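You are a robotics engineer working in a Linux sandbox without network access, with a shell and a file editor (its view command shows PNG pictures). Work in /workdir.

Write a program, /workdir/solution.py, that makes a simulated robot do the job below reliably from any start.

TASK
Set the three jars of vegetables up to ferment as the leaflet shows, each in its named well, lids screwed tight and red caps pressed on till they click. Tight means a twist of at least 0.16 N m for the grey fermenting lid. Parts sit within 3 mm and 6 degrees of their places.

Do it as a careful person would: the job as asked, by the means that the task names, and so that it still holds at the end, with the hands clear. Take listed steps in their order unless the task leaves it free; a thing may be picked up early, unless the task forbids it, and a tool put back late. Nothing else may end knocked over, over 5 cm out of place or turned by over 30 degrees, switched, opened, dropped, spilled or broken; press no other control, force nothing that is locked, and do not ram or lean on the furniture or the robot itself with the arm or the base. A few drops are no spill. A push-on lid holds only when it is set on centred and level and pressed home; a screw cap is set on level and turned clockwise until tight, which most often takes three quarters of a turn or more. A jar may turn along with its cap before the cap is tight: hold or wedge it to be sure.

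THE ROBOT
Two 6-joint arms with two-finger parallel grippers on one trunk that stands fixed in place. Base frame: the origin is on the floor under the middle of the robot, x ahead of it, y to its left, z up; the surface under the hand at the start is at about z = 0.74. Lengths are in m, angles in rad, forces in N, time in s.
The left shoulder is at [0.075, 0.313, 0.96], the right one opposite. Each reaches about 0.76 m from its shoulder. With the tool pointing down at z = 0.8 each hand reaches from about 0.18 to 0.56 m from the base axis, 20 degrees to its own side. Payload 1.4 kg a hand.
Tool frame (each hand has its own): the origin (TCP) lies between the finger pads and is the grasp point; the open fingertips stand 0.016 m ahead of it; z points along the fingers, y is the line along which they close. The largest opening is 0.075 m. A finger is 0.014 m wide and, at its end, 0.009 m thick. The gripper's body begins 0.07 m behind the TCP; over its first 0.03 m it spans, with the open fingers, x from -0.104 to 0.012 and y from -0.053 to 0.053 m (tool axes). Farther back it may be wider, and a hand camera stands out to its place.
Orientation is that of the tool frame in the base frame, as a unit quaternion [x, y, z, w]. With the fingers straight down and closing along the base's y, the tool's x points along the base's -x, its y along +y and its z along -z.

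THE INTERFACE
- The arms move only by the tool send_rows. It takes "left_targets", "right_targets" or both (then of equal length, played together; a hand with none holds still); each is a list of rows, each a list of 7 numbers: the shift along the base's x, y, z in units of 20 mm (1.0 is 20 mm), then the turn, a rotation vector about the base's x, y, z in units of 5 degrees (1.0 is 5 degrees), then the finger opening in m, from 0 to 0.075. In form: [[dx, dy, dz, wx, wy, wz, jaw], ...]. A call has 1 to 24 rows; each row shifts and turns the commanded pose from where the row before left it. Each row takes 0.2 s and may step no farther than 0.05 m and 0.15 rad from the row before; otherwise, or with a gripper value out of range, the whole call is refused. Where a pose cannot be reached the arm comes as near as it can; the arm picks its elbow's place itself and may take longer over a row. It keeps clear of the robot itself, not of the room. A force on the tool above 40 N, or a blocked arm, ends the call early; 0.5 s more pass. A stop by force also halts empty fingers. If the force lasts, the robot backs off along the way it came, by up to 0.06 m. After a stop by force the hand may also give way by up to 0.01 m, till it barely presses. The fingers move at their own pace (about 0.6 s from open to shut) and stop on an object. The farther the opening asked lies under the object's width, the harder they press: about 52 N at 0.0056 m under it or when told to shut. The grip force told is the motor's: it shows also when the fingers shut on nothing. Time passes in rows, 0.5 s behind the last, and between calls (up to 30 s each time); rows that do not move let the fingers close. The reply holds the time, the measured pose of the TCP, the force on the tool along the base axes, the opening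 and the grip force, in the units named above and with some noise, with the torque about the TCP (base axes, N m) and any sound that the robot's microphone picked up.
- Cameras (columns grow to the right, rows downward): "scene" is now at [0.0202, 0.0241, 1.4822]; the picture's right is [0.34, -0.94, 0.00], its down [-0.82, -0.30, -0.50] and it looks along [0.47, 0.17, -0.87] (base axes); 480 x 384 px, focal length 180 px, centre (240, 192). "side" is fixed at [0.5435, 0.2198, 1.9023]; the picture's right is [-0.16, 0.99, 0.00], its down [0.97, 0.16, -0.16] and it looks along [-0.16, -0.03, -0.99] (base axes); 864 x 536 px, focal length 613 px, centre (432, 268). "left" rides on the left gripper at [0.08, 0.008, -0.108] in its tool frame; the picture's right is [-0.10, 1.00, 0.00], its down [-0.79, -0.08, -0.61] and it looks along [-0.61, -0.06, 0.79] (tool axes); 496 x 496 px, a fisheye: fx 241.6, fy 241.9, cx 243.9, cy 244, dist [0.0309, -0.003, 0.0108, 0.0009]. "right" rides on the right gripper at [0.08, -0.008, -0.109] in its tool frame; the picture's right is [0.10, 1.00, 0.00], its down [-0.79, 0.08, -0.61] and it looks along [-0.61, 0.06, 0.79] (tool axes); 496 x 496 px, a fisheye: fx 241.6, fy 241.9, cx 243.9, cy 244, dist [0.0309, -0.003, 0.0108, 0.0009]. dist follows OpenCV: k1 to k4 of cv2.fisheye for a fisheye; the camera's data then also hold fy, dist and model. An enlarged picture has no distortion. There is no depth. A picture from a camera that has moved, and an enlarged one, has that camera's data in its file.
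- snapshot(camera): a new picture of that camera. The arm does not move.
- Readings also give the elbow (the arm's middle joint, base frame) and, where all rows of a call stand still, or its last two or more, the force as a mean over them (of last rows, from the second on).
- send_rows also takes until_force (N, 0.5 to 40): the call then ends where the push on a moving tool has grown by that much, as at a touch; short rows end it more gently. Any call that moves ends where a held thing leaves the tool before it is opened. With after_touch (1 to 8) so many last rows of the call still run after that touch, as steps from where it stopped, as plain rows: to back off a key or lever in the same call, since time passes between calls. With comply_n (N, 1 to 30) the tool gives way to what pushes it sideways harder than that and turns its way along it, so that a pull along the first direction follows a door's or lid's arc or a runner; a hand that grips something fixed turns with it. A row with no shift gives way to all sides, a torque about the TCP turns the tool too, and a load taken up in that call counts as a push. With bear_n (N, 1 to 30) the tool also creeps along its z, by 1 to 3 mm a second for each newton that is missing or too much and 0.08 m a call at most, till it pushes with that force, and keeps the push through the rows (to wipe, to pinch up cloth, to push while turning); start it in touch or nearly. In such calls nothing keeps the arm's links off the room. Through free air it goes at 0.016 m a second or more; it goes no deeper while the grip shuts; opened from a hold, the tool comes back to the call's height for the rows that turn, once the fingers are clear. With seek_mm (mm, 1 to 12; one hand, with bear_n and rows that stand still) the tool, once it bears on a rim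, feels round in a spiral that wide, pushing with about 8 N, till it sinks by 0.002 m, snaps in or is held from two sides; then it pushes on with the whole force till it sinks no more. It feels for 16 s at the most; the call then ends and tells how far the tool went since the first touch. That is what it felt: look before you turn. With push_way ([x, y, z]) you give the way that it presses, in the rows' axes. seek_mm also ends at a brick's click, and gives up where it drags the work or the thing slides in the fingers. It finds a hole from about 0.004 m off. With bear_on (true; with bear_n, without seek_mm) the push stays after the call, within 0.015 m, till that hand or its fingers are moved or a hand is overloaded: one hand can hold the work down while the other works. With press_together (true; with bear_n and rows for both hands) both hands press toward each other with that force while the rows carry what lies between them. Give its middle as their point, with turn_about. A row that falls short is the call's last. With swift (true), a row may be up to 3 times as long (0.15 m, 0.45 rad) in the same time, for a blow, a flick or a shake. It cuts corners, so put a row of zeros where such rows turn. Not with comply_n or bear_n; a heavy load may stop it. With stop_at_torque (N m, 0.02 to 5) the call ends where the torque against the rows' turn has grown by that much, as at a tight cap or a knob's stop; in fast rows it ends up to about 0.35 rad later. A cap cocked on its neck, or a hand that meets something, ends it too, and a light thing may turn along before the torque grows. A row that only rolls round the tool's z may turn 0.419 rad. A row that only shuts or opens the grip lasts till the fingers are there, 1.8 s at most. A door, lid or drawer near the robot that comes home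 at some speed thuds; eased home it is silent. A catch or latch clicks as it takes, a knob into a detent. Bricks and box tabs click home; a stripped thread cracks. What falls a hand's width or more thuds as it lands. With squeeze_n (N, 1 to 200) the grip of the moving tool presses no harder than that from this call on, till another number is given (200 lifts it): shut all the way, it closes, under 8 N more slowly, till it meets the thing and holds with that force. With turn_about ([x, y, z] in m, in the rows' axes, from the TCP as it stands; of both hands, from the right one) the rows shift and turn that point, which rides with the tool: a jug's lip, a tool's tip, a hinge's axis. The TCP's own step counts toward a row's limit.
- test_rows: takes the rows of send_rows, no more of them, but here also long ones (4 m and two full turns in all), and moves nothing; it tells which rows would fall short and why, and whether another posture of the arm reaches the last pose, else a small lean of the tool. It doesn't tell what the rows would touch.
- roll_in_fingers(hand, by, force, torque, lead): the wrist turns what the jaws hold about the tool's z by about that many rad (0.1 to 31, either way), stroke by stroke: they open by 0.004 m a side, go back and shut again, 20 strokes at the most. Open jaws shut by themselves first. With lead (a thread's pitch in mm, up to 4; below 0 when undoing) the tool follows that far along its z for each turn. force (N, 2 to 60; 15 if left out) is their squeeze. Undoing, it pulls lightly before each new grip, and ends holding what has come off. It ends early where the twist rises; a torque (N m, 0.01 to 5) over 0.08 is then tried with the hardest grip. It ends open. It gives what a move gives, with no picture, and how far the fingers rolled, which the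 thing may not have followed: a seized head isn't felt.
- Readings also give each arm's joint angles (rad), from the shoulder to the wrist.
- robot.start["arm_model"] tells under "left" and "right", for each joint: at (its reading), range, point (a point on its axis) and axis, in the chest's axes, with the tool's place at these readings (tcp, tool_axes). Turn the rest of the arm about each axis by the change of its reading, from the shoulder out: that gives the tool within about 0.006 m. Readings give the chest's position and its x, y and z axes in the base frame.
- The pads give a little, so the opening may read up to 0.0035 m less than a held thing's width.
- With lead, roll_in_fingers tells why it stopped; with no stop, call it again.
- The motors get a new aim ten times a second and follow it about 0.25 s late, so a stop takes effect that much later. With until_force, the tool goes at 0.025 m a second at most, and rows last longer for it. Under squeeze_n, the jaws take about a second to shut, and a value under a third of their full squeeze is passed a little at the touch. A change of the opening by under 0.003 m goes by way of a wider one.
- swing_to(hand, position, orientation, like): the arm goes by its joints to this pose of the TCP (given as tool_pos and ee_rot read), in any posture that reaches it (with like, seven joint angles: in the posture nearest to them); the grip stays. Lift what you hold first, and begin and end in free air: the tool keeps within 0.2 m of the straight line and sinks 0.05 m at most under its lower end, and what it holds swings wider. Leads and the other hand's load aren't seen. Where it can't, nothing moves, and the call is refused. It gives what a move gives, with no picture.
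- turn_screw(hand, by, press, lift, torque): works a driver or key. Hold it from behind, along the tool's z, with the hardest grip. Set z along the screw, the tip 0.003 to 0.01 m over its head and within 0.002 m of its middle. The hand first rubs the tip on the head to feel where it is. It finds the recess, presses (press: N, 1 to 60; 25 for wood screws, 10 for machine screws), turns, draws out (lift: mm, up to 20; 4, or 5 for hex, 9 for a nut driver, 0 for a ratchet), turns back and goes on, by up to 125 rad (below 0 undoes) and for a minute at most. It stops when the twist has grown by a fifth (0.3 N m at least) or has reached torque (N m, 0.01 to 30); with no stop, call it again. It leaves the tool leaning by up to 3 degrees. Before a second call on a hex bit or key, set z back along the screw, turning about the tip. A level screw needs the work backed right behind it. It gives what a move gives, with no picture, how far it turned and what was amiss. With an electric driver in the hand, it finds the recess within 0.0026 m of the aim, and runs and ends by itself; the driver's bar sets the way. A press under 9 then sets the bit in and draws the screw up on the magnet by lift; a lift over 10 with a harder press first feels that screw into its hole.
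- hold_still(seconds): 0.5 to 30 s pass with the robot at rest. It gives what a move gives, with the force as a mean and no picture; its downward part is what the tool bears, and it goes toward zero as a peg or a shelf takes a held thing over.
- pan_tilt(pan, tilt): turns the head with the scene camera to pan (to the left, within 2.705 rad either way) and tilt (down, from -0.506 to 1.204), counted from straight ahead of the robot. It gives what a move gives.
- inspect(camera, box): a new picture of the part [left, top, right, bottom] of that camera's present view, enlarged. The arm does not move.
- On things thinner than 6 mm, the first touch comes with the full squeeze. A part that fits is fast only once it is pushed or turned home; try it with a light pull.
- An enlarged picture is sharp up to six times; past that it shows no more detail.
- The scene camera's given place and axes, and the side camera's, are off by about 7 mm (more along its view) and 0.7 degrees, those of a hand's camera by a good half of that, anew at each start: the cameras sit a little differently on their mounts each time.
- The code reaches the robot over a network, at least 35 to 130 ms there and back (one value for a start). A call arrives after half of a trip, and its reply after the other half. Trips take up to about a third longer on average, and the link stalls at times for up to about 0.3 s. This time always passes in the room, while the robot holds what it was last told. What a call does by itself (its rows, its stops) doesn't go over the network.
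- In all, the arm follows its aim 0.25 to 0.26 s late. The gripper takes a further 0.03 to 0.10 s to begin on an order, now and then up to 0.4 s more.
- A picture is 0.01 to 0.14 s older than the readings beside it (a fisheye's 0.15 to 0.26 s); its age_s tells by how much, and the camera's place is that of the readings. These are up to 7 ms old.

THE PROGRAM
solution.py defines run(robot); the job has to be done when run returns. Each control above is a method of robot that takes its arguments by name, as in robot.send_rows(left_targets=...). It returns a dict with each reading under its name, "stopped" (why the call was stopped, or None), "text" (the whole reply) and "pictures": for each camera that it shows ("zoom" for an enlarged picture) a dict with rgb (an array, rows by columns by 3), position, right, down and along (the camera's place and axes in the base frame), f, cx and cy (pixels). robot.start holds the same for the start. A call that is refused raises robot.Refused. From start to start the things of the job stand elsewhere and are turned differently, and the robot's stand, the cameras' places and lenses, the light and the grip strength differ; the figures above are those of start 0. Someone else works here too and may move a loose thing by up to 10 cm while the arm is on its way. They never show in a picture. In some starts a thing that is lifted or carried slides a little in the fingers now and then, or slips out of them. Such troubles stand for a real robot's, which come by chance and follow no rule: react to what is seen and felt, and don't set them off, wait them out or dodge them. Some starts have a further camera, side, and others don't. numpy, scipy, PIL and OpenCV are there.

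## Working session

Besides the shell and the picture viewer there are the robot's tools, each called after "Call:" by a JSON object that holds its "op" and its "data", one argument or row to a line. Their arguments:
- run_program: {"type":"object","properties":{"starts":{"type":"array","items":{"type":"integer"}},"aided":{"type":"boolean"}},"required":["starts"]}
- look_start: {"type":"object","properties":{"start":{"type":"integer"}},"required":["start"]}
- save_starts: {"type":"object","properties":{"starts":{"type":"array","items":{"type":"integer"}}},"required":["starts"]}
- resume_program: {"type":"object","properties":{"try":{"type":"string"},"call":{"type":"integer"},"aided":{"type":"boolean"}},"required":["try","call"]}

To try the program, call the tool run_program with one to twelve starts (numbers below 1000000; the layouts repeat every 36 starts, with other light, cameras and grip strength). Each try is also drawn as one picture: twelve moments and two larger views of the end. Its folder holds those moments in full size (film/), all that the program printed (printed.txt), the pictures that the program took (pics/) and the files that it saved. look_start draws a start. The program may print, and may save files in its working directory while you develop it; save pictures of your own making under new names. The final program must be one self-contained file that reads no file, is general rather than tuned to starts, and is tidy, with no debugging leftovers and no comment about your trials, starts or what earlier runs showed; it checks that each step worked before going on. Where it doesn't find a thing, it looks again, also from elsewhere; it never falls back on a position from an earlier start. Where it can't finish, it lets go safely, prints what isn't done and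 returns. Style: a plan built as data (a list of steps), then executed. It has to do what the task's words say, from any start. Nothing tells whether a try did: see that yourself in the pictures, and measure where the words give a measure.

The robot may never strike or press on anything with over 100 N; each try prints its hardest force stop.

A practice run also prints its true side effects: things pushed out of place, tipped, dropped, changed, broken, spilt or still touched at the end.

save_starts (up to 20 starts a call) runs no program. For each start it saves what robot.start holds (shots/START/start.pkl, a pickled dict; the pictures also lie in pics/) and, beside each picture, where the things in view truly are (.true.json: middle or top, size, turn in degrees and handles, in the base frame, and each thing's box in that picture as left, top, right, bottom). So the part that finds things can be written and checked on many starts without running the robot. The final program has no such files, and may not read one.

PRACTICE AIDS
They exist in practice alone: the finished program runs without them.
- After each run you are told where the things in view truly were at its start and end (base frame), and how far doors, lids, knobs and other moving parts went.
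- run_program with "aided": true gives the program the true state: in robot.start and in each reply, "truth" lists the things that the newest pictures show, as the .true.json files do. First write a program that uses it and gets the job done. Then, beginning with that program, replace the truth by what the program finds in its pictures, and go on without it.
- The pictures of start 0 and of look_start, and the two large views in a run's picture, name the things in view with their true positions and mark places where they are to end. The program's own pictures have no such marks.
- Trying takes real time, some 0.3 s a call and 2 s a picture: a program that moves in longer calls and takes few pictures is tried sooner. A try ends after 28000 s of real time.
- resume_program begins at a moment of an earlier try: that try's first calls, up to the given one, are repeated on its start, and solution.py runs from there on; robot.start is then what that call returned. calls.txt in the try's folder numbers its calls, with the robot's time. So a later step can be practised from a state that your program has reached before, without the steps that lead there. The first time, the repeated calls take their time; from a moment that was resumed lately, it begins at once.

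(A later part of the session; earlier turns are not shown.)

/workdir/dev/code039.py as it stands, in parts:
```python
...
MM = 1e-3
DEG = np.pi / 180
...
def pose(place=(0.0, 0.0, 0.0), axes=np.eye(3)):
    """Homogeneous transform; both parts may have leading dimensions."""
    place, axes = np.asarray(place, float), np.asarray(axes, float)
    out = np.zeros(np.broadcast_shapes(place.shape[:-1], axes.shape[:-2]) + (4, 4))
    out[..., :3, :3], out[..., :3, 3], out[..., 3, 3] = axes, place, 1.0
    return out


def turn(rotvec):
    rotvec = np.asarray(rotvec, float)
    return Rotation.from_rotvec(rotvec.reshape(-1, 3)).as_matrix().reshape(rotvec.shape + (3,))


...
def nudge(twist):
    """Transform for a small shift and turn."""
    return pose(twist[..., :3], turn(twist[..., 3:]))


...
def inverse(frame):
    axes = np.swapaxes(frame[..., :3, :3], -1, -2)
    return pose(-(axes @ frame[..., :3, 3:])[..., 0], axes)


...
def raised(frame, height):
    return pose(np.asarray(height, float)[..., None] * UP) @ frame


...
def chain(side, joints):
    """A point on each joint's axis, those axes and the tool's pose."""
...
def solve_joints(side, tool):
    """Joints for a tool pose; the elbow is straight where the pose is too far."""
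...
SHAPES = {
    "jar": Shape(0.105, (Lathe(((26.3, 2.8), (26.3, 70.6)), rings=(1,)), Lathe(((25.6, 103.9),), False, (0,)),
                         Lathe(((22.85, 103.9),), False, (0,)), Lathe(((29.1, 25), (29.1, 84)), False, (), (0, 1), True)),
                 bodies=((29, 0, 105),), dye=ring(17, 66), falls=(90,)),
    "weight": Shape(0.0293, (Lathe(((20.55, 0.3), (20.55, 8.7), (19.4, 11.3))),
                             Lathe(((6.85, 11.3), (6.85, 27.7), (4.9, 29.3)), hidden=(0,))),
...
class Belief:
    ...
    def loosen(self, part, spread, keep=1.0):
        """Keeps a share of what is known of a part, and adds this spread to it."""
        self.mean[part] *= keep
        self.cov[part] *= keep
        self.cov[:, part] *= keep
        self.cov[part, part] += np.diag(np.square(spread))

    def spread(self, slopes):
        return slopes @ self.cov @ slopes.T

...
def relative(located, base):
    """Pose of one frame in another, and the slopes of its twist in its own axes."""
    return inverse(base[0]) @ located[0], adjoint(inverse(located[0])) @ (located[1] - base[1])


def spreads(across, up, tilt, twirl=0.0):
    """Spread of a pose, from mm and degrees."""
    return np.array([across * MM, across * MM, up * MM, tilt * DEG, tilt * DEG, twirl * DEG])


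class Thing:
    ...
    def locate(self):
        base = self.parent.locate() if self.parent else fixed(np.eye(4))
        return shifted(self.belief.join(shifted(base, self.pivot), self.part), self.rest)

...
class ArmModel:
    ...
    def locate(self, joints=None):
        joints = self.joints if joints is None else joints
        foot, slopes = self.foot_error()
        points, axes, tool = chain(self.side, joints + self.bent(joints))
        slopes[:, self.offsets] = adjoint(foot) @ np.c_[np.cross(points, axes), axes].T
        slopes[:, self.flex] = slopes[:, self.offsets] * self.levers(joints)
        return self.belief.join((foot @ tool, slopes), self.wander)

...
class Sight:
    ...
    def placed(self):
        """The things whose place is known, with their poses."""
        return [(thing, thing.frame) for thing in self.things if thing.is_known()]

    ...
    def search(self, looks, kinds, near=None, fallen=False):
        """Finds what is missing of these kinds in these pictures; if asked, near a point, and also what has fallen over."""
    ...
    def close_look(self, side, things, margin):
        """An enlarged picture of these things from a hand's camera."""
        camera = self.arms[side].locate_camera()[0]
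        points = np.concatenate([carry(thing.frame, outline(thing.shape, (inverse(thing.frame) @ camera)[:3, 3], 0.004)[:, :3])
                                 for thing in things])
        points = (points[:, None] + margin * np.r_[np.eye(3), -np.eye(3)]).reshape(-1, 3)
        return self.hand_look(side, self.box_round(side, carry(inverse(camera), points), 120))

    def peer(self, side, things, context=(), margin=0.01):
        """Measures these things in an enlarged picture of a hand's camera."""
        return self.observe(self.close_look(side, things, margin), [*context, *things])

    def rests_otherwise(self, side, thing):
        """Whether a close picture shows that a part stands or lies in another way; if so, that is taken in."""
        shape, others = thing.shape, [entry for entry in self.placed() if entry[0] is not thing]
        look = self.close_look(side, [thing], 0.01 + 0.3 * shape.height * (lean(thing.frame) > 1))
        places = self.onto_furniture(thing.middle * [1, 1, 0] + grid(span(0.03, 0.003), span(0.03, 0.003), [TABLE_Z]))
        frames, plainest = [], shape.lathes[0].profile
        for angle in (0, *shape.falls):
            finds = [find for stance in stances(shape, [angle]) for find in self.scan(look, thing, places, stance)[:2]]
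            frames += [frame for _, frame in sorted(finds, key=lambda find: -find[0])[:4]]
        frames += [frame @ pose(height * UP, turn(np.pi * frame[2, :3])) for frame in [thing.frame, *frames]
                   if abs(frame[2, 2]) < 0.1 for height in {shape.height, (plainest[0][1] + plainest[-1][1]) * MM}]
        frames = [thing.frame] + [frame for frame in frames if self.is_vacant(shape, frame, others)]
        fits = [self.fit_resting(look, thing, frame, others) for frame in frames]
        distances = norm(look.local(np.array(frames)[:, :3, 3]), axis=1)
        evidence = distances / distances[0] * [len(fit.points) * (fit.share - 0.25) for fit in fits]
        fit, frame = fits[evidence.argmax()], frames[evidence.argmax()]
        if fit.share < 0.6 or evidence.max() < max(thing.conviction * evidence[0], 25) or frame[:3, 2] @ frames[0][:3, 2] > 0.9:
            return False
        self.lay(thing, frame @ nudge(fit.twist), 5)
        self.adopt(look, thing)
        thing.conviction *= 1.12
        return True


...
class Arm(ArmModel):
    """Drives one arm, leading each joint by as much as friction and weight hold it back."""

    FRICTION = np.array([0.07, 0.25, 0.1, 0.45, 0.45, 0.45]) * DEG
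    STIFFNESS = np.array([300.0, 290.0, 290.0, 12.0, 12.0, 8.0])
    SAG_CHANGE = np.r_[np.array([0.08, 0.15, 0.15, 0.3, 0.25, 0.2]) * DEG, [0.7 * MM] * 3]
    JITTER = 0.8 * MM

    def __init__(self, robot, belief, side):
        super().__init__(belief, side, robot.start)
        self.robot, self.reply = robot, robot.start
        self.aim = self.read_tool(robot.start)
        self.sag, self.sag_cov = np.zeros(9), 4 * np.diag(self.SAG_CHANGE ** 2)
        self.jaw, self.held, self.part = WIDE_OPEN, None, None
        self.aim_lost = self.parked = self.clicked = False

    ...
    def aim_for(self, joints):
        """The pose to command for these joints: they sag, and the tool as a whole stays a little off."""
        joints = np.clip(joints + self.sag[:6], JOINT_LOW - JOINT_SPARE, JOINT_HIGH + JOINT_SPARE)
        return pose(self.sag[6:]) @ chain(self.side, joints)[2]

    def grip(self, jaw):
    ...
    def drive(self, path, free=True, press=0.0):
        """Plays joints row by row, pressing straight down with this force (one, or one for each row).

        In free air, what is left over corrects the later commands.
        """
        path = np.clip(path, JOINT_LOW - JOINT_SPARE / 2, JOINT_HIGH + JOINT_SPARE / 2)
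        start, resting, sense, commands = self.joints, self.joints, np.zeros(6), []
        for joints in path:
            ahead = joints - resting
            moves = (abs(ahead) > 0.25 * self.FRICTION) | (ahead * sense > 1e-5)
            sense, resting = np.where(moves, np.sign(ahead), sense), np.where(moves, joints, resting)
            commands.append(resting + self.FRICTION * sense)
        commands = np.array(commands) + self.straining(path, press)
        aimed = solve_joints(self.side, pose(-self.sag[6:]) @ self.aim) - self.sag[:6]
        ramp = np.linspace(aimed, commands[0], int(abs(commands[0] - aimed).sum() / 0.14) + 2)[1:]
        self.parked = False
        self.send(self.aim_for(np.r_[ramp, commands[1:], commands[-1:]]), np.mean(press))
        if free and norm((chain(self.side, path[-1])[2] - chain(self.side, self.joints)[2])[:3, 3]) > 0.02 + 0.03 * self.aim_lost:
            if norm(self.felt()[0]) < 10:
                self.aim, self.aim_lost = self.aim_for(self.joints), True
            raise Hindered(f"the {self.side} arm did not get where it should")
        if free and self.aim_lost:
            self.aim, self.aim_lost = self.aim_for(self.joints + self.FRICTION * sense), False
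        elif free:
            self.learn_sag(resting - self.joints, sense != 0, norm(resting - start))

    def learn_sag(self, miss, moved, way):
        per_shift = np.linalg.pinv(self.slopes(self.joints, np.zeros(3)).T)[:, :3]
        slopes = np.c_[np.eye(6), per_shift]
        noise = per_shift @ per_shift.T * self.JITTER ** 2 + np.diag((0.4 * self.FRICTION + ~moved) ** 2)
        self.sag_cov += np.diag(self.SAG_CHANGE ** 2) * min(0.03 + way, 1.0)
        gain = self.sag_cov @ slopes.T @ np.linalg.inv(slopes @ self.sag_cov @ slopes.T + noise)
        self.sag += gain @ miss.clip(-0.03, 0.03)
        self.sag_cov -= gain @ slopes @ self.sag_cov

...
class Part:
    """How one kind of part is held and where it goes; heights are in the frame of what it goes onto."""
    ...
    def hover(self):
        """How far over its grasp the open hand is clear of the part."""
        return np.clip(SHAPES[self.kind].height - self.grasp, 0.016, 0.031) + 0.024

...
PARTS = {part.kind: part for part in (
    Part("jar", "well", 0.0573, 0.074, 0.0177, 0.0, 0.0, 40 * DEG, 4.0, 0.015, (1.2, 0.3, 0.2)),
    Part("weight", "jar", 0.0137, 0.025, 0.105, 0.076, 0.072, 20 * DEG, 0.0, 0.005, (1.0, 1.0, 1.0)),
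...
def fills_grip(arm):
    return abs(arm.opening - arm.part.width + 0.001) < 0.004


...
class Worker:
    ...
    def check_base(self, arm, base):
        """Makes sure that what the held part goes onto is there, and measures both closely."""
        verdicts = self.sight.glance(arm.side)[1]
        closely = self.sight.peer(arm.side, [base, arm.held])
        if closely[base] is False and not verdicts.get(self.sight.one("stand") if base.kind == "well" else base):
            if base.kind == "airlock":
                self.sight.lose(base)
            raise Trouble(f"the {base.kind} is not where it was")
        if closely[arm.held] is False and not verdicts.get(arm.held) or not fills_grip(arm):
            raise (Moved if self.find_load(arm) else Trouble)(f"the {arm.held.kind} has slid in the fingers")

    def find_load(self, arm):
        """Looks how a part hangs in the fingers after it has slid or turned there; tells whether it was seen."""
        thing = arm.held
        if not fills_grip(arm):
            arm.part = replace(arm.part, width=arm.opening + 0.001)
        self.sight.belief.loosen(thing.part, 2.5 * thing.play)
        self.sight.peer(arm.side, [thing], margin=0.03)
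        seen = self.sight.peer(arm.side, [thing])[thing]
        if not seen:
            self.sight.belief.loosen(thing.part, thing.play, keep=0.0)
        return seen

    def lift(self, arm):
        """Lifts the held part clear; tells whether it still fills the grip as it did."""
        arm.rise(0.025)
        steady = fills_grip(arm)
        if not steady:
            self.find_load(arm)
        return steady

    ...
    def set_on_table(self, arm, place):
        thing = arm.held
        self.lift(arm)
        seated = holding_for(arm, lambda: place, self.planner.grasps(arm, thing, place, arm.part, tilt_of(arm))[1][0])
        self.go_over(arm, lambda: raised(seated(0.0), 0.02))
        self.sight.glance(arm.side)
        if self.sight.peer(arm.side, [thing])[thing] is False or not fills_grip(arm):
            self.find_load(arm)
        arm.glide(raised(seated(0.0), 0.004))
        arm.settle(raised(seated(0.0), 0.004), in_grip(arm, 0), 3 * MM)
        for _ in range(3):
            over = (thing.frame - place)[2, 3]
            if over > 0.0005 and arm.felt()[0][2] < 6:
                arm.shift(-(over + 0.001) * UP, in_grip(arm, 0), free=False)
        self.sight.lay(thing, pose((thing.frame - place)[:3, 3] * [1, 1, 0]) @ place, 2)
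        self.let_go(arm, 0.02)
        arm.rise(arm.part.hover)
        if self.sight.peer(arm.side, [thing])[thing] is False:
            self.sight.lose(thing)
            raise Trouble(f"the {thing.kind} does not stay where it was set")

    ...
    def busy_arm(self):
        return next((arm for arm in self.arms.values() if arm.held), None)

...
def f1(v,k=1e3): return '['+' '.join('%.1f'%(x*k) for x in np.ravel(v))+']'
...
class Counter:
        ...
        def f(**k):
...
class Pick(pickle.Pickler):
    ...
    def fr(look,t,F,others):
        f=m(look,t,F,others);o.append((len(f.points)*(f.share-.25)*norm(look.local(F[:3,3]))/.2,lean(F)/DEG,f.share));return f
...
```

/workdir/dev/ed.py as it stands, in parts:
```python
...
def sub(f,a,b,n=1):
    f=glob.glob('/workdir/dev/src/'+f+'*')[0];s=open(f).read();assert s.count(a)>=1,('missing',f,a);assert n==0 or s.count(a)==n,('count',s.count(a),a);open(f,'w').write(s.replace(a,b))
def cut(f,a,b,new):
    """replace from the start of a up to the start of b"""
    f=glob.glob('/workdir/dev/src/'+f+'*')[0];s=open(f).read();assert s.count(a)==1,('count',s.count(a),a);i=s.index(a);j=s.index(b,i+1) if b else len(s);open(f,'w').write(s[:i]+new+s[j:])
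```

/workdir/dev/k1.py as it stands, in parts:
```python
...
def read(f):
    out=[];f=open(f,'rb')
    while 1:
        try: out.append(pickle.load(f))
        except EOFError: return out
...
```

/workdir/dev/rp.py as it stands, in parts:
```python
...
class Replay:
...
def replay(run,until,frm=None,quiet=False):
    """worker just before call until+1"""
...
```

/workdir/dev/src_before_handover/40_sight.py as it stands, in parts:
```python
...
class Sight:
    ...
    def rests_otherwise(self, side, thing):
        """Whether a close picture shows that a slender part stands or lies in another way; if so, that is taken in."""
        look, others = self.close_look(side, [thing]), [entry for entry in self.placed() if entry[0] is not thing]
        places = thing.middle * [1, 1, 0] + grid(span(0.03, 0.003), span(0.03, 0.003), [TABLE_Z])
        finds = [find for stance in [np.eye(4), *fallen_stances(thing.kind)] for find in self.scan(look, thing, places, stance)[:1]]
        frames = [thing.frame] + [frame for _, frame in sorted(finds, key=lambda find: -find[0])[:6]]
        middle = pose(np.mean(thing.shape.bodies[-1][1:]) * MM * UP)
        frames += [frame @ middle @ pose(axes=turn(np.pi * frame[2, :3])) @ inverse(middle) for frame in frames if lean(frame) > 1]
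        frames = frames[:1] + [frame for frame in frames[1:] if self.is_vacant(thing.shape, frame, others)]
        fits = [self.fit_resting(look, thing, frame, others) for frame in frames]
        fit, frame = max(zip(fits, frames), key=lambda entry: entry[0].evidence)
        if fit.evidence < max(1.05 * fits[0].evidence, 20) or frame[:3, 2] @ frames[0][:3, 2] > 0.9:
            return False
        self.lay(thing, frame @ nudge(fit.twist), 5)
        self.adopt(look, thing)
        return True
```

```bash
cd /workdir/dev && cp -r src src_039 && cat > /tmp/e.py <<'E'
from ed import *
# command tracker: orientation offset
sub('50','''    SAG_CHANGE = np.r_[np.array([0.08, 0.15, 0.15, 0.3, 0.25, 0.2]) * DEG, [0.7 * MM] * 3]
''','''    SAG_CHANGE = np.r_[np.array([0.08, 0.15, 0.15, 0.3, 0.25, 0.2]) * DEG, spreads(0.7, 0.7, 0.04, 0.04)]
    AFTER_STOP = np.r_[np.zeros(6), spreads(8, 8, 3, 3)]    # how ill the commanded pose is known then
''')
sub('50','np.zeros(9), 4 * np.diag','np.zeros(12), 4 * np.diag')
sub('50','''        return pose(self.sag[6:]) @ chain(self.side, joints)[2]
''','''        return pose(self.sag[6:9]) @ chain(self.side, joints)[2] @ pose(axes=turn(self.sag[9:]))
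''')
sub('50','''solve_joints(self.side, pose(-self.sag[6:]) @ self.aim) - self.sag[:6]''','''solve_joints(self.side, pose(-self.sag[6:9]) @ self.aim @ pose(axes=turn(-self.sag[9:]))) - self.sag[:6]''')
sub('50','''self.aim_for(self.joints + self.FRICTION * sense), False
''','''self.aim_for(self.joints + self.FRICTION * sense), False
            self.sag_cov += np.diag(self.AFTER_STOP ** 2)
''')
sub('50','''        per_shift = np.linalg.pinv(self.slopes(self.joints, np.zeros(3)).T)[:, :3]
        slopes = np.c_[np.eye(6), per_shift]
''','''        per_shift, per_turn = np.split(np.linalg.pinv(self.slopes(self.joints, np.zeros(3)).T), 2, axis=1)
        slopes = np.c_[np.eye(6), per_shift, per_turn @ self.aim[:3, :3]]
''')
# deeper grip on jars
sub('60','''Part("jar", "well", 0.0573, 0.074,''','''Part("jar", "well", 0.0573, 0.062,''')
sub('60','''np.clip(SHAPES[self.kind].height - self.grasp, 0.016, 0.031) + 0.024''','''np.clip(SHAPES[self.kind].height - self.grasp, 0.016, 0.031 if self.low or self.endwise else None) + 0.024''')
# slides
sub('40','''    def rests_otherwise(self, side, thing):''','''    def follow_slide(self, side, thing):
        """Looks whether a held part has turned in the fingers or slid down; if so, that is taken in."""
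        look, others = self.close_look(side, [thing], 0.03), [entry for entry in self.placed() if entry[0] is not thing]
        slopes = relative(thing.locate(), look.locate())[1]
        play = slopes[:, thing.part] * thing.play
        frames = raised(thing.frame, [0.0, 0.0, -0.01, -0.02, -0.03])
        fits = [self.fit(look, thing, frame, self.belief.spread(slopes) + wide ** 2 * play @ play.T, others)
                for frame, wide in zip(frames, (0.0, 2.5, 1.0, 1.0, 1.0))]
        fit, frame = max(zip(fits, frames), key=lambda choice: choice[0].share)
        if fit.share > max(fits[0].share + 0.08, 0.5):
            thing.rest = thing.rest @ inverse(thing.frame) @ frame @ nudge(fit.twist)
            self.belief.loosen(thing.part, thing.play / 2)

    def rests_otherwise(self, side, thing):''')
sub('70','''            raise (Moved if self.find_load(arm) else Trouble)(f"the {arm.held.kind} has slid in the fingers")
''','''            raise (Moved if self.find_load(arm) else Trouble)(f"the {arm.held.kind} has slid in the fingers")
        if not closely[arm.held] or arm.held.match < 0.7:
            self.find_load(arm)
''')
cut('70','''        """Looks how a part hangs in the fingers after''','''    def lift(self''','''        """Looks how a part hangs in the fingers when it may have slid there; tells whether it was seen."""
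        if not fills_grip(arm):
            arm.part = replace(arm.part, width=arm.opening + 0.001)
        self.sight.follow_slide(arm.side, arm.held)
        return self.sight.peer(arm.side, [arm.held])[arm.held]

''')
sub('70','''        if self.sight.peer(arm.side, [thing])[thing] is False or not fills_grip(arm):
            self.find_load(arm)''','''        if not self.sight.peer(arm.side, [thing])[thing] or thing.match < 0.7 or not fills_grip(arm):
            self.find_load(arm)''')
E
PYTHONPATH=.:$PYTHONPATH python /tmp/e.py; diff -r src src_039 | grep -c '^[<>]'; sed -n '/def find_load/,/def check_seat/p' src/70_job.py
cat > w17.py <<'E'
import sys,os,re
code,run=sys.argv[1:3]
os.environ['CODE']=code
import rp
from rp import *
src=open('src/40_sight.py').read();m=re.search(r'    def follow_slide.*?(?=\n    def )',src,re.S)[0]
m=m.replace("        fit, frame = max(","        print([round(f.share,2) for f in fits],[f1((fr@nudge(f.twist)-thing.frame)[:3,3]) for f,fr in zip(fits,frames)])\n        fit, frame = max(")
import textwrap;exec(textwrap.dedent(m),rp.__dict__)
for n in map(int,sys.argv[3:]):
    W=replay(run,n-1,quiet=True);W.robot.robot.until=10**9 if hasattr(W.robot,'robot') else 0
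    arm=W.busy_arm();t=arm.held
    W.sight.belief.loosen(t.part,t.play/5,keep=0.0) if os.environ.get('R') else 0
    W.sight.robot=Replay(run,n-1);rp.LOG=open(os.devnull,'w')
    print(run,n,t.kind,end=' ');rp.follow_slide(W.sight,arm.side,t)
E
R=1 python w17.py code039.py 039_start381 81 89 96;R=1 python w17.py code039.py 039_start375 27; R=1 python w17.py code039.py 039_start369 141;  R=1 python w17.py code031.py 031_start18 31; R=1 python w17.py code033.py 033_start58 166 ; python w17.py code032.py 032_start12 96;  python w17.py code033.py 033_start51 33; python w17.py code033.py 033_start48 74; python w17.py code039.py 039_start382 79; python w17.py code031.py 031_start19 377
```

```text
46
    def find_load(self, arm):
        """Looks how a part hangs in the fingers when it may have slid there; tells whether it was seen."""
        if not fills_grip(arm):
            arm.part = replace(arm.part, width=arm.opening + 0.001)
        self.sight.follow_slide(arm.side, arm.held)
        return self.sight.peer(arm.side, [arm.held])[arm.held]

    def lift(self, arm):
        """Lifts the held part clear; tells whether it still fills the grip as it did."""
        arm.rise(0.025)
        steady = fills_grip(arm)
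        if not steady:
            self.find_load(arm)
        return steady

    def check_seat(self, arm, thing, base, strict):Traceback (most recent call last):
  File "/workdir/dev/w17.py", line 10, in <module>
    W=replay(run,n-1,quiet=True);W.robot.robot.until=10**9 if hasattr(W.robot,'robot') else 0
  File "/workdir/dev/rp.py", line 37, in replay
    n=max(c for c in checkpoints(run) if c<=(until-1 if frm is None else frm));W,plan=restore(run,n,until);old=LOG
                     ~~~~~~~~~~~^^^^^
  File "/workdir/dev/rp.py", line 31, in checkpoints
    def checkpoints(run): return sorted(int(f[-8:-4]) for f in glob.glob(rundir(run)+'/ck_*.pkl'))
                                                                         ~~~~~~^^^^^
  File "/workdir/dev/rp.py", line 9, in rundir
    def rundir(r): return glob.glob(f'/workdir/runs/{r}')[0] if not r.startswith('/') else r
                                                                    ^^^^^^^^^^^^
AttributeError: 'function' object has no attribute 'startswith'
Traceback (most recent call last):
  File "/workdir/dev/w17.py", line 10, in <module>
    W=replay(run,n-1,quiet=True);W.robot.robot.until=10**9 if hasattr(W.robot,'robot') else 0
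  File "/workdir/dev/rp.py", line 37, in replay
    n=max(c for c in checkpoints(run) if c<=(until-1 if frm is None else frm));W,plan=restore(run,n,until);old=LOG
                     ~~~~~~~~~~~^^^^^
  File "/workdir/dev/rp.py", line 31, in checkpoints
    def checkpoints(run): return sorted(int(f[-8:-4]) for f in glob.glob(rundir(run)+'/ck_*.pkl'))
                                                                         ~~~~~~^^^^^
  File "/workdir/dev/rp.py", line 9, in rundir
    def rundir(r): return glob.glob(f'/workdir/runs/{r}')[0] if not r.startswith('/') else r
                                                                    ^^^^^^^^^^^^
AttributeError: 'function' object has no attribute 'startswith'
Traceback (most recent call last):
  File "/workdir/dev/w17.py", line 10, in <module>
    W=replay(run,n-1,quiet=True);W.robot.robot.until=10**9 if hasattr(W.robot,'robot') else 0
  File "/workdir/dev/rp.py", line 37, in replay
    n=max(c for c in checkpoints(run) if c<=(until-1 if frm is None else frm));W,plan=restore(run,n,until);old=LOG
                     ~~~~~~~~~~~^^^^^
  File "/workdir/dev/rp.py", line 31, in checkpoints
    def checkpoints(run): return sorted(int(f[-8:-4]) for f in glob.glob(rundir(run)+'/ck_*.pkl'))
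                                                                         ~~~~~~^^^^^
  File "/workdir/dev/rp.py", line 9, in rundir
    def rundir(r): return glob.glob(f'/workdir/runs/{r}')[0] if not r.startswith('/') else r
                                                                    ^^^^^^^^^^^^
AttributeError: 'function' object has no attribute 'startswith'
Traceback (most recent call last):
  File "/workdir/dev/w17.py", line 10, in <module>
    W=replay(run,n-1,quiet=True);W.robot.robot.until=10**9 if hasattr(W.robot,'robot') else 0
  File "/workdir/dev/rp.py", line 37, in replay
    n=max(c for c in checkpoints(run) if c<=(until-1 if frm is None else frm));W,plan=restore(run,n,until);old=LOG
                     ~~~~~~~~~~~^^^^^
  File "/workdir/dev/rp.py", line 31, in checkpoints
    def checkpoints(run): return sorted(int(f[-8:-4]) for f in glob.glob(rundir(run)+'/ck_*.pkl'))
                                                                         ~~~~~~^^^^^
  File "/workdir/dev/rp.py", line 9, in rundir
    def rundir(r): return glob.glob(f'/workdir/runs/{r}')[0] if not r.startswith('/') else r
                                                                    ^^^^^^^^^^^^
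AttributeError: 'function' object has no attribute 'startswith'
Traceback (most recent call last):
  File "/workdir/dev/w17.py", line 10, in <module>
    W=replay(run,n-1,quiet=True);W.robot.robot.until=10**9 if hasattr(W.robot,'robot') else 0
  File "/workdir/dev/rp.py", line 37, in replay
    n=max(c for c in checkpoints(run) if c<=(until-1 if frm is None else frm));W,plan=restore(run,n,until);old=LOG
                     ~~~~~~~~~~~^^^^^
  File "/workdir/dev/rp.py", line 31, in checkpoints
    def checkpoints(run): return sorted(int(f[-8:-4]) for f in glob.glob(rundir(run)+'/ck_*.pkl'))
                                                                         ~~~~~~^^^^^
  File "/workdir/dev/rp.py", line 9, in rundir
    def rundir(r): return glob.glob(f'/workdir/runs/{r}')[0] if not r.startswith('/') else r
                                                                    ^^^^^^^^^^^^
AttributeError: 'function' object has no attribute 'startswith'
Traceback (most recent call last):
  File "/workdir/dev/w17.py", line 10, in <module>
    W=replay(run,n-1,quiet=True);W.robot.robot.until=10**9 if hasattr(W.robot,'robot') else 0
  File "/workdir/dev/rp.py", line 37, in replay
    n=max(c for c in checkpoints(run) if c<=(until-1 if frm is None else frm));W,plan=restore(run,n,until);old=LOG
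                     ~~~~~~~~~~~^^^^^
  File "/workdir/dev/rp.py", line 31, in checkpoints
    def checkpoints(run): return sorted(int(f[-8:-4]) for f in glob.glob(rundir(run)+'/ck_*.pkl'))
                                                                         ~~~~~~^^^^^
  File "/workdir/dev/rp.py", line 9, in rundir
    def rundir(r): return glob.glob(f'/workdir/runs/{r}')[0] if not r.startswith('/') else r
                                                                    ^^^^^^^^^^^^
AttributeError: 'function' object has no attribute 'startswith'
Traceback (most recent call last):
  File "/workdir/dev/w17.py", line 10, in <module>
    W=replay(run,n-1,quiet=True);W.robot.robot.until=10**9 if hasattr(W.robot,'robot') else 0
  File "/workdir/dev/rp.py", line 37, in replay
    n=max(c for c in checkpoints(run) if c<=(until-1 if frm is None else frm));W,plan=restore(run,n,until);old=LOG
                     ~~~~~~~~~~~^^^^^
  File "/workdir/dev/rp.py", line 31, in checkpoints
    def checkpoints(run): return sorted(int(f[-8:-4]) for f in glob.glob(rundir(run)+'/ck_*.pkl'))
                                                                         ~~~~~~^^^^^
  File "/workdir/dev/rp.py", line 9, in rundir
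    def rundir(r): return glob.glob(f'/workdir/runs/{r}')[0] if not r.startswith('/') else r
                                                                    ^^^^^^^^^^^^
AttributeError: 'function' object has no attribute 'startswith'
Traceback (most recent call last):
  File "/workdir/dev/w17.py", line 10, in <module>
    W=replay(run,n-1,quiet=True);W.robot.robot.until=10**9 if hasattr(W.robot,'robot') else 0
  File "/workdir/dev/rp.py", line 37, in replay
    n=max(c for c in checkpoints(run) if c<=(until-1 if frm is None else frm));W,plan=restore(run,n,until);old=LOG
                     ~~~~~~~~~~~^^^^^
  File "/workdir/dev/rp.py", line 31, in checkpoints
    def checkpoints(run): return sorted(int(f[-8:-4]) for f in glob.glob(rundir(run)+'/ck_*.pkl'))
                                                                         ~~~~~~^^^^^
  File "/workdir/dev/rp.py", line 9, in rundir
    def rundir(r): return glob.glob(f'/workdir/runs/{r}')[0] if not r.startswith('/') else r
                                                                    ^^^^^^^^^^^^
AttributeError: 'function' object has no attribute 'startswith'
Traceback (most recent call last):
  File "/workdir/dev/w17.py", line 10, in <module>
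    W=replay(run,n-1,quiet=True);W.robot.robot.until=10**9 if hasattr(W.robot,'robot') else 0
  File "/workdir/dev/rp.py", line 37, in replay
    n=max(c for c in checkpoints(run) if c<=(until-1 if frm is None else frm));W,plan=restore(run,n,until);old=LOG
                     ~~~~~~~~~~~^^^^^
  File "/workdir/dev/rp.py", line 31, in checkpoints
    def checkpoints(run): return sorted(int(f[-8:-4]) for f in glob.glob(rundir(run)+'/ck_*.pkl'))
                                                                         ~~~~~~^^^^^
  File "/workdir/dev/rp.py", line 9, in rundir
    def rundir(r): return glob.glob(f'/workdir/runs/{r}')[0] if not r.startswith('/') else r
                                                                    ^^^^^^^^^^^^
AttributeError: 'function' object has no attribute 'startswith'
Traceback (most recent call last):
  File "/workdir/dev/w17.py", line 10, in <module>
    W=replay(run,n-1,quiet=True);W.robot.robot.until=10**9 if hasattr(W.robot,'robot') else 0
  File "/workdir/dev/rp.py", line 37, in replay
    n=max(c for c in checkpoints(run) if c<=(until-1 if frm is None else frm));W,plan=restore(run,n,until);old=LOG
                     ~~~~~~~~~~~^^^^^
  File "/workdir/dev/rp.py", line 31, in checkpoints
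    def checkpoints(run): return sorted(int(f[-8:-4]) for f in glob.glob(rundir(run)+'/ck_*.pkl'))
                                                                         ~~~~~~^^^^^
  File "/workdir/dev/rp.py", line 9, in rundir
    def rundir(r): return glob.glob(f'/workdir/runs/{r}')[0] if not r.startswith('/') else r
                                                                    ^^^^^^^^^^^^
AttributeError: 'function' object has no attribute 'startswith'
```

```bash
cd /workdir/dev; ls; wc -l src/*.py; cat w17.py; diff -r src_039 src
```

```text
__pycache__
a1.py
a2.py
a3.py
b1.py
b2.py
ba.pkl
base.py
build.py
c1.py
c2.py
c3.py
c4.py
ck.py
code028.py
code029.py
code030.py
code031.py
code032.py
code033.py
code034.py
code035.py
code036.py
code038.py
code039.py
combs
e1.py
e2.py
e9.py
ed.py
f1.py
furn0.pkl
furn1.pkl
furn10.pkl
furn11.pkl
furn12.pkl
furn13.pkl
furn14.pkl
furn15.pkl
furn16.pkl
furn17.pkl
furn2.pkl
furn3.pkl
furn4.pkl
furn5.pkl
furn6.pkl
furn7.pkl
furn8.pkl
furn9.pkl
g1.py
g2.py
g3.py
g4.py
h1.py
harness.py
harness_old.py
j1.py
j2.py
j3.py
k1.py
k2.py
k3.py
k4.py
kin0.py
l1.py
l2.py
l3.py
l4.py
lf.py
lib.py
m.png
m2.png
montage.py
o1.txt
o2.txt
ov
p1.py
p2.py
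p3.py
pnp0.pkl
pnp006.pkl
pnp4.pkl
probe1.py
q1.py
q2.py
q3.py
q4.py
r1.py
r2.py
r3.sh
rec.py
reg.pkl
rests
room.py
rp.py
s1.py
s9.py
sm.py
sm2.py
smoke.py
src
src_032
src_033
src_034
src_039
src_before_drag
src_before_handover
st1.py
t1.py
t2.py
t3.py
t4.py
t5.py
t6.py
t7.py
t8.py
t9.py
topple.py
topple2.py
trial.py
truth.py
truths.pkl
truths.py
tw.py
u1.py
u2.py
u3.py
u4.py
u5.py
u6.py
u7.py
v1.py
vis0.py
w1.py
w10.py
w11.py
w12.py
w13.py
w14.py
w15.py
w16.py
w17.py
w2.py
w3.py
w4.py
w5.py
w6.py
w7.py
w8.py
w9.py
x1.py
x2.py
x3.py
z1.py
   164 src/00_geometry.py
   207 src/10_shapes.py
   154 src/20_view.py
   173 src/30_belief.py
   552 src/40_sight.py
   169 src/50_arm.py
   459 src/60_planner.py
   618 src/70_job.py
  2496 total
import sys,os,re
code,run=sys.argv[1:3]
os.environ['CODE']=code
import rp
from rp import *
src=open('src/40_sight.py').read();m=re.search(r'    def follow_slide.*?(?=\n    def )',src,re.S)[0]
m=m.replace("        fit, frame = max(","        print([round(f.share,2) for f in fits],[f1((fr@nudge(f.twist)-thing.frame)[:3,3]) for f,fr in zip(fits,frames)])\n        fit, frame = max(")
import textwrap;exec(textwrap.dedent(m),rp.__dict__)
for n in map(int,sys.argv[3:]):
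    W=replay(run,n-1,quiet=True);W.robot.robot.until=10**9 if hasattr(W.robot,'robot') else 0
    arm=W.busy_arm();t=arm.held
    W.sight.belief.loosen(t.part,t.play/5,keep=0.0) if os.environ.get('R') else 0
    W.sight.robot=Replay(run,n-1);rp.LOG=open(os.devnull,'w')
    print(run,n,t.kind,end=' ');rp.follow_slide(W.sight,arm.side,t)
diff -r src_039/40_sight.py src/40_sight.py
517a518,530
>     def follow_slide(self, side, thing):
>         """Looks whether a held part has turned in the fingers or slid down; if so, that is taken in."""
>         look, others = self.close_look(side, [thing], 0.03), [entry for entry in self.placed() if entry[0] is not thing]
>         slopes = relative(thing.locate(), look.locate())[1]
>         play = slopes[:, thing.part] * thing.play
>         frames = raised(thing.frame, [0.0, 0.0, -0.01, -0.02, -0.03])
>         fits = [self.fit(look, thing, frame, self.belief.spread(slopes) + wide ** 2 * play @ play.T, others)
>                 for frame, wide in zip(frames, (0.0, 2.5, 1.0, 1.0, 1.0))]
>         fit, frame = max(zip(fits, frames), key=lambda choice: choice[0].share)
>         if fit.share > max(fits[0].share + 0.08, 0.5):
>             thing.rest = thing.rest @ inverse(thing.frame) @ frame @ nudge(fit.twist)
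>             self.belief.loosen(thing.part, thing.play / 2)
> 
diff -r src_039/50_arm.py src/50_arm.py
12c12,13
<     SAG_CHANGE = np.r_[np.array([0.08, 0.15, 0.15, 0.3, 0.25, 0.2]) * DEG, [0.7 * MM] * 3]
---
>     SAG_CHANGE = np.r_[np.array([0.08, 0.15, 0.15, 0.3, 0.25, 0.2]) * DEG, spreads(0.7, 0.7, 0.04, 0.04)]
>     AFTER_STOP = np.r_[np.zeros(6), spreads(8, 8, 3, 3)]    # how ill the commanded pose is known then
19c20
<         self.sag, self.sag_cov = np.zeros(9), 4 * np.diag(self.SAG_CHANGE ** 2)
---
>         self.sag, self.sag_cov = np.zeros(12), 4 * np.diag(self.SAG_CHANGE ** 2)
41c42
<         return pose(self.sag[6:]) @ chain(self.side, joints)[2]
---
>         return pose(self.sag[6:9]) @ chain(self.side, joints)[2] @ pose(axes=turn(self.sag[9:]))
83c84
<         aimed = solve_joints(self.side, pose(-self.sag[6:]) @ self.aim) - self.sag[:6]
---
>         aimed = solve_joints(self.side, pose(-self.sag[6:9]) @ self.aim @ pose(axes=turn(-self.sag[9:]))) - self.sag[:6]
92a94
>             self.sag_cov += np.diag(self.AFTER_STOP ** 2)
97,98c99,100
<         per_shift = np.linalg.pinv(self.slopes(self.joints, np.zeros(3)).T)[:, :3]
<         slopes = np.c_[np.eye(6), per_shift]
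---
>         per_shift, per_turn = np.split(np.linalg.pinv(self.slopes(self.joints, np.zeros(3)).T), 2, axis=1)
>         slopes = np.c_[np.eye(6), per_shift, per_turn @ self.aim[:3, :3]]
diff -r src_039/60_planner.py src/60_planner.py
57c57
<         return np.clip(SHAPES[self.kind].height - self.grasp, 0.016, 0.031) + 0.024
---
>         return np.clip(SHAPES[self.kind].height - self.grasp, 0.016, 0.031 if self.low or self.endwise else None) + 0.024
70c70
<     Part("jar", "well", 0.0573, 0.074, 0.0177, 0.0, 0.0, 40 * DEG, 4.0, 0.015, (1.2, 0.3, 0.2)),
---
>     Part("jar", "well", 0.0573, 0.062, 0.0177, 0.0, 0.0, 40 * DEG, 4.0, 0.015, (1.2, 0.3, 0.2)),
diff -r src_039/70_job.py src/70_job.py
184a185,186
>         if not closely[arm.held] or arm.held.match < 0.7:
>             self.find_load(arm)
187,188c189
<         """Looks how a part hangs in the fingers after it has slid or turned there; tells whether it was seen."""
<         thing = arm.held
---
>         """Looks how a part hangs in the fingers when it may have slid there; tells whether it was seen."""
191,196c192,193
<         self.sight.belief.loosen(thing.part, 2.5 * thing.play)
<         self.sight.peer(arm.side, [thing], margin=0.03)
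<         seen = self.sight.peer(arm.side, [thing])[thing]
<         if not seen:
<             self.sight.belief.loosen(thing.part, thing.play, keep=0.0)
<         return seen
---
>         self.sight.follow_slide(arm.side, arm.held)
>         return self.sight.peer(arm.side, [arm.held])[arm.held]
316c313
<         if self.sight.peer(arm.side, [thing])[thing] is False or not fills_grip(arm):
---
>         if not self.sight.peer(arm.side, [thing])[thing] or thing.match < 0.7 or not fills_grip(arm):
```

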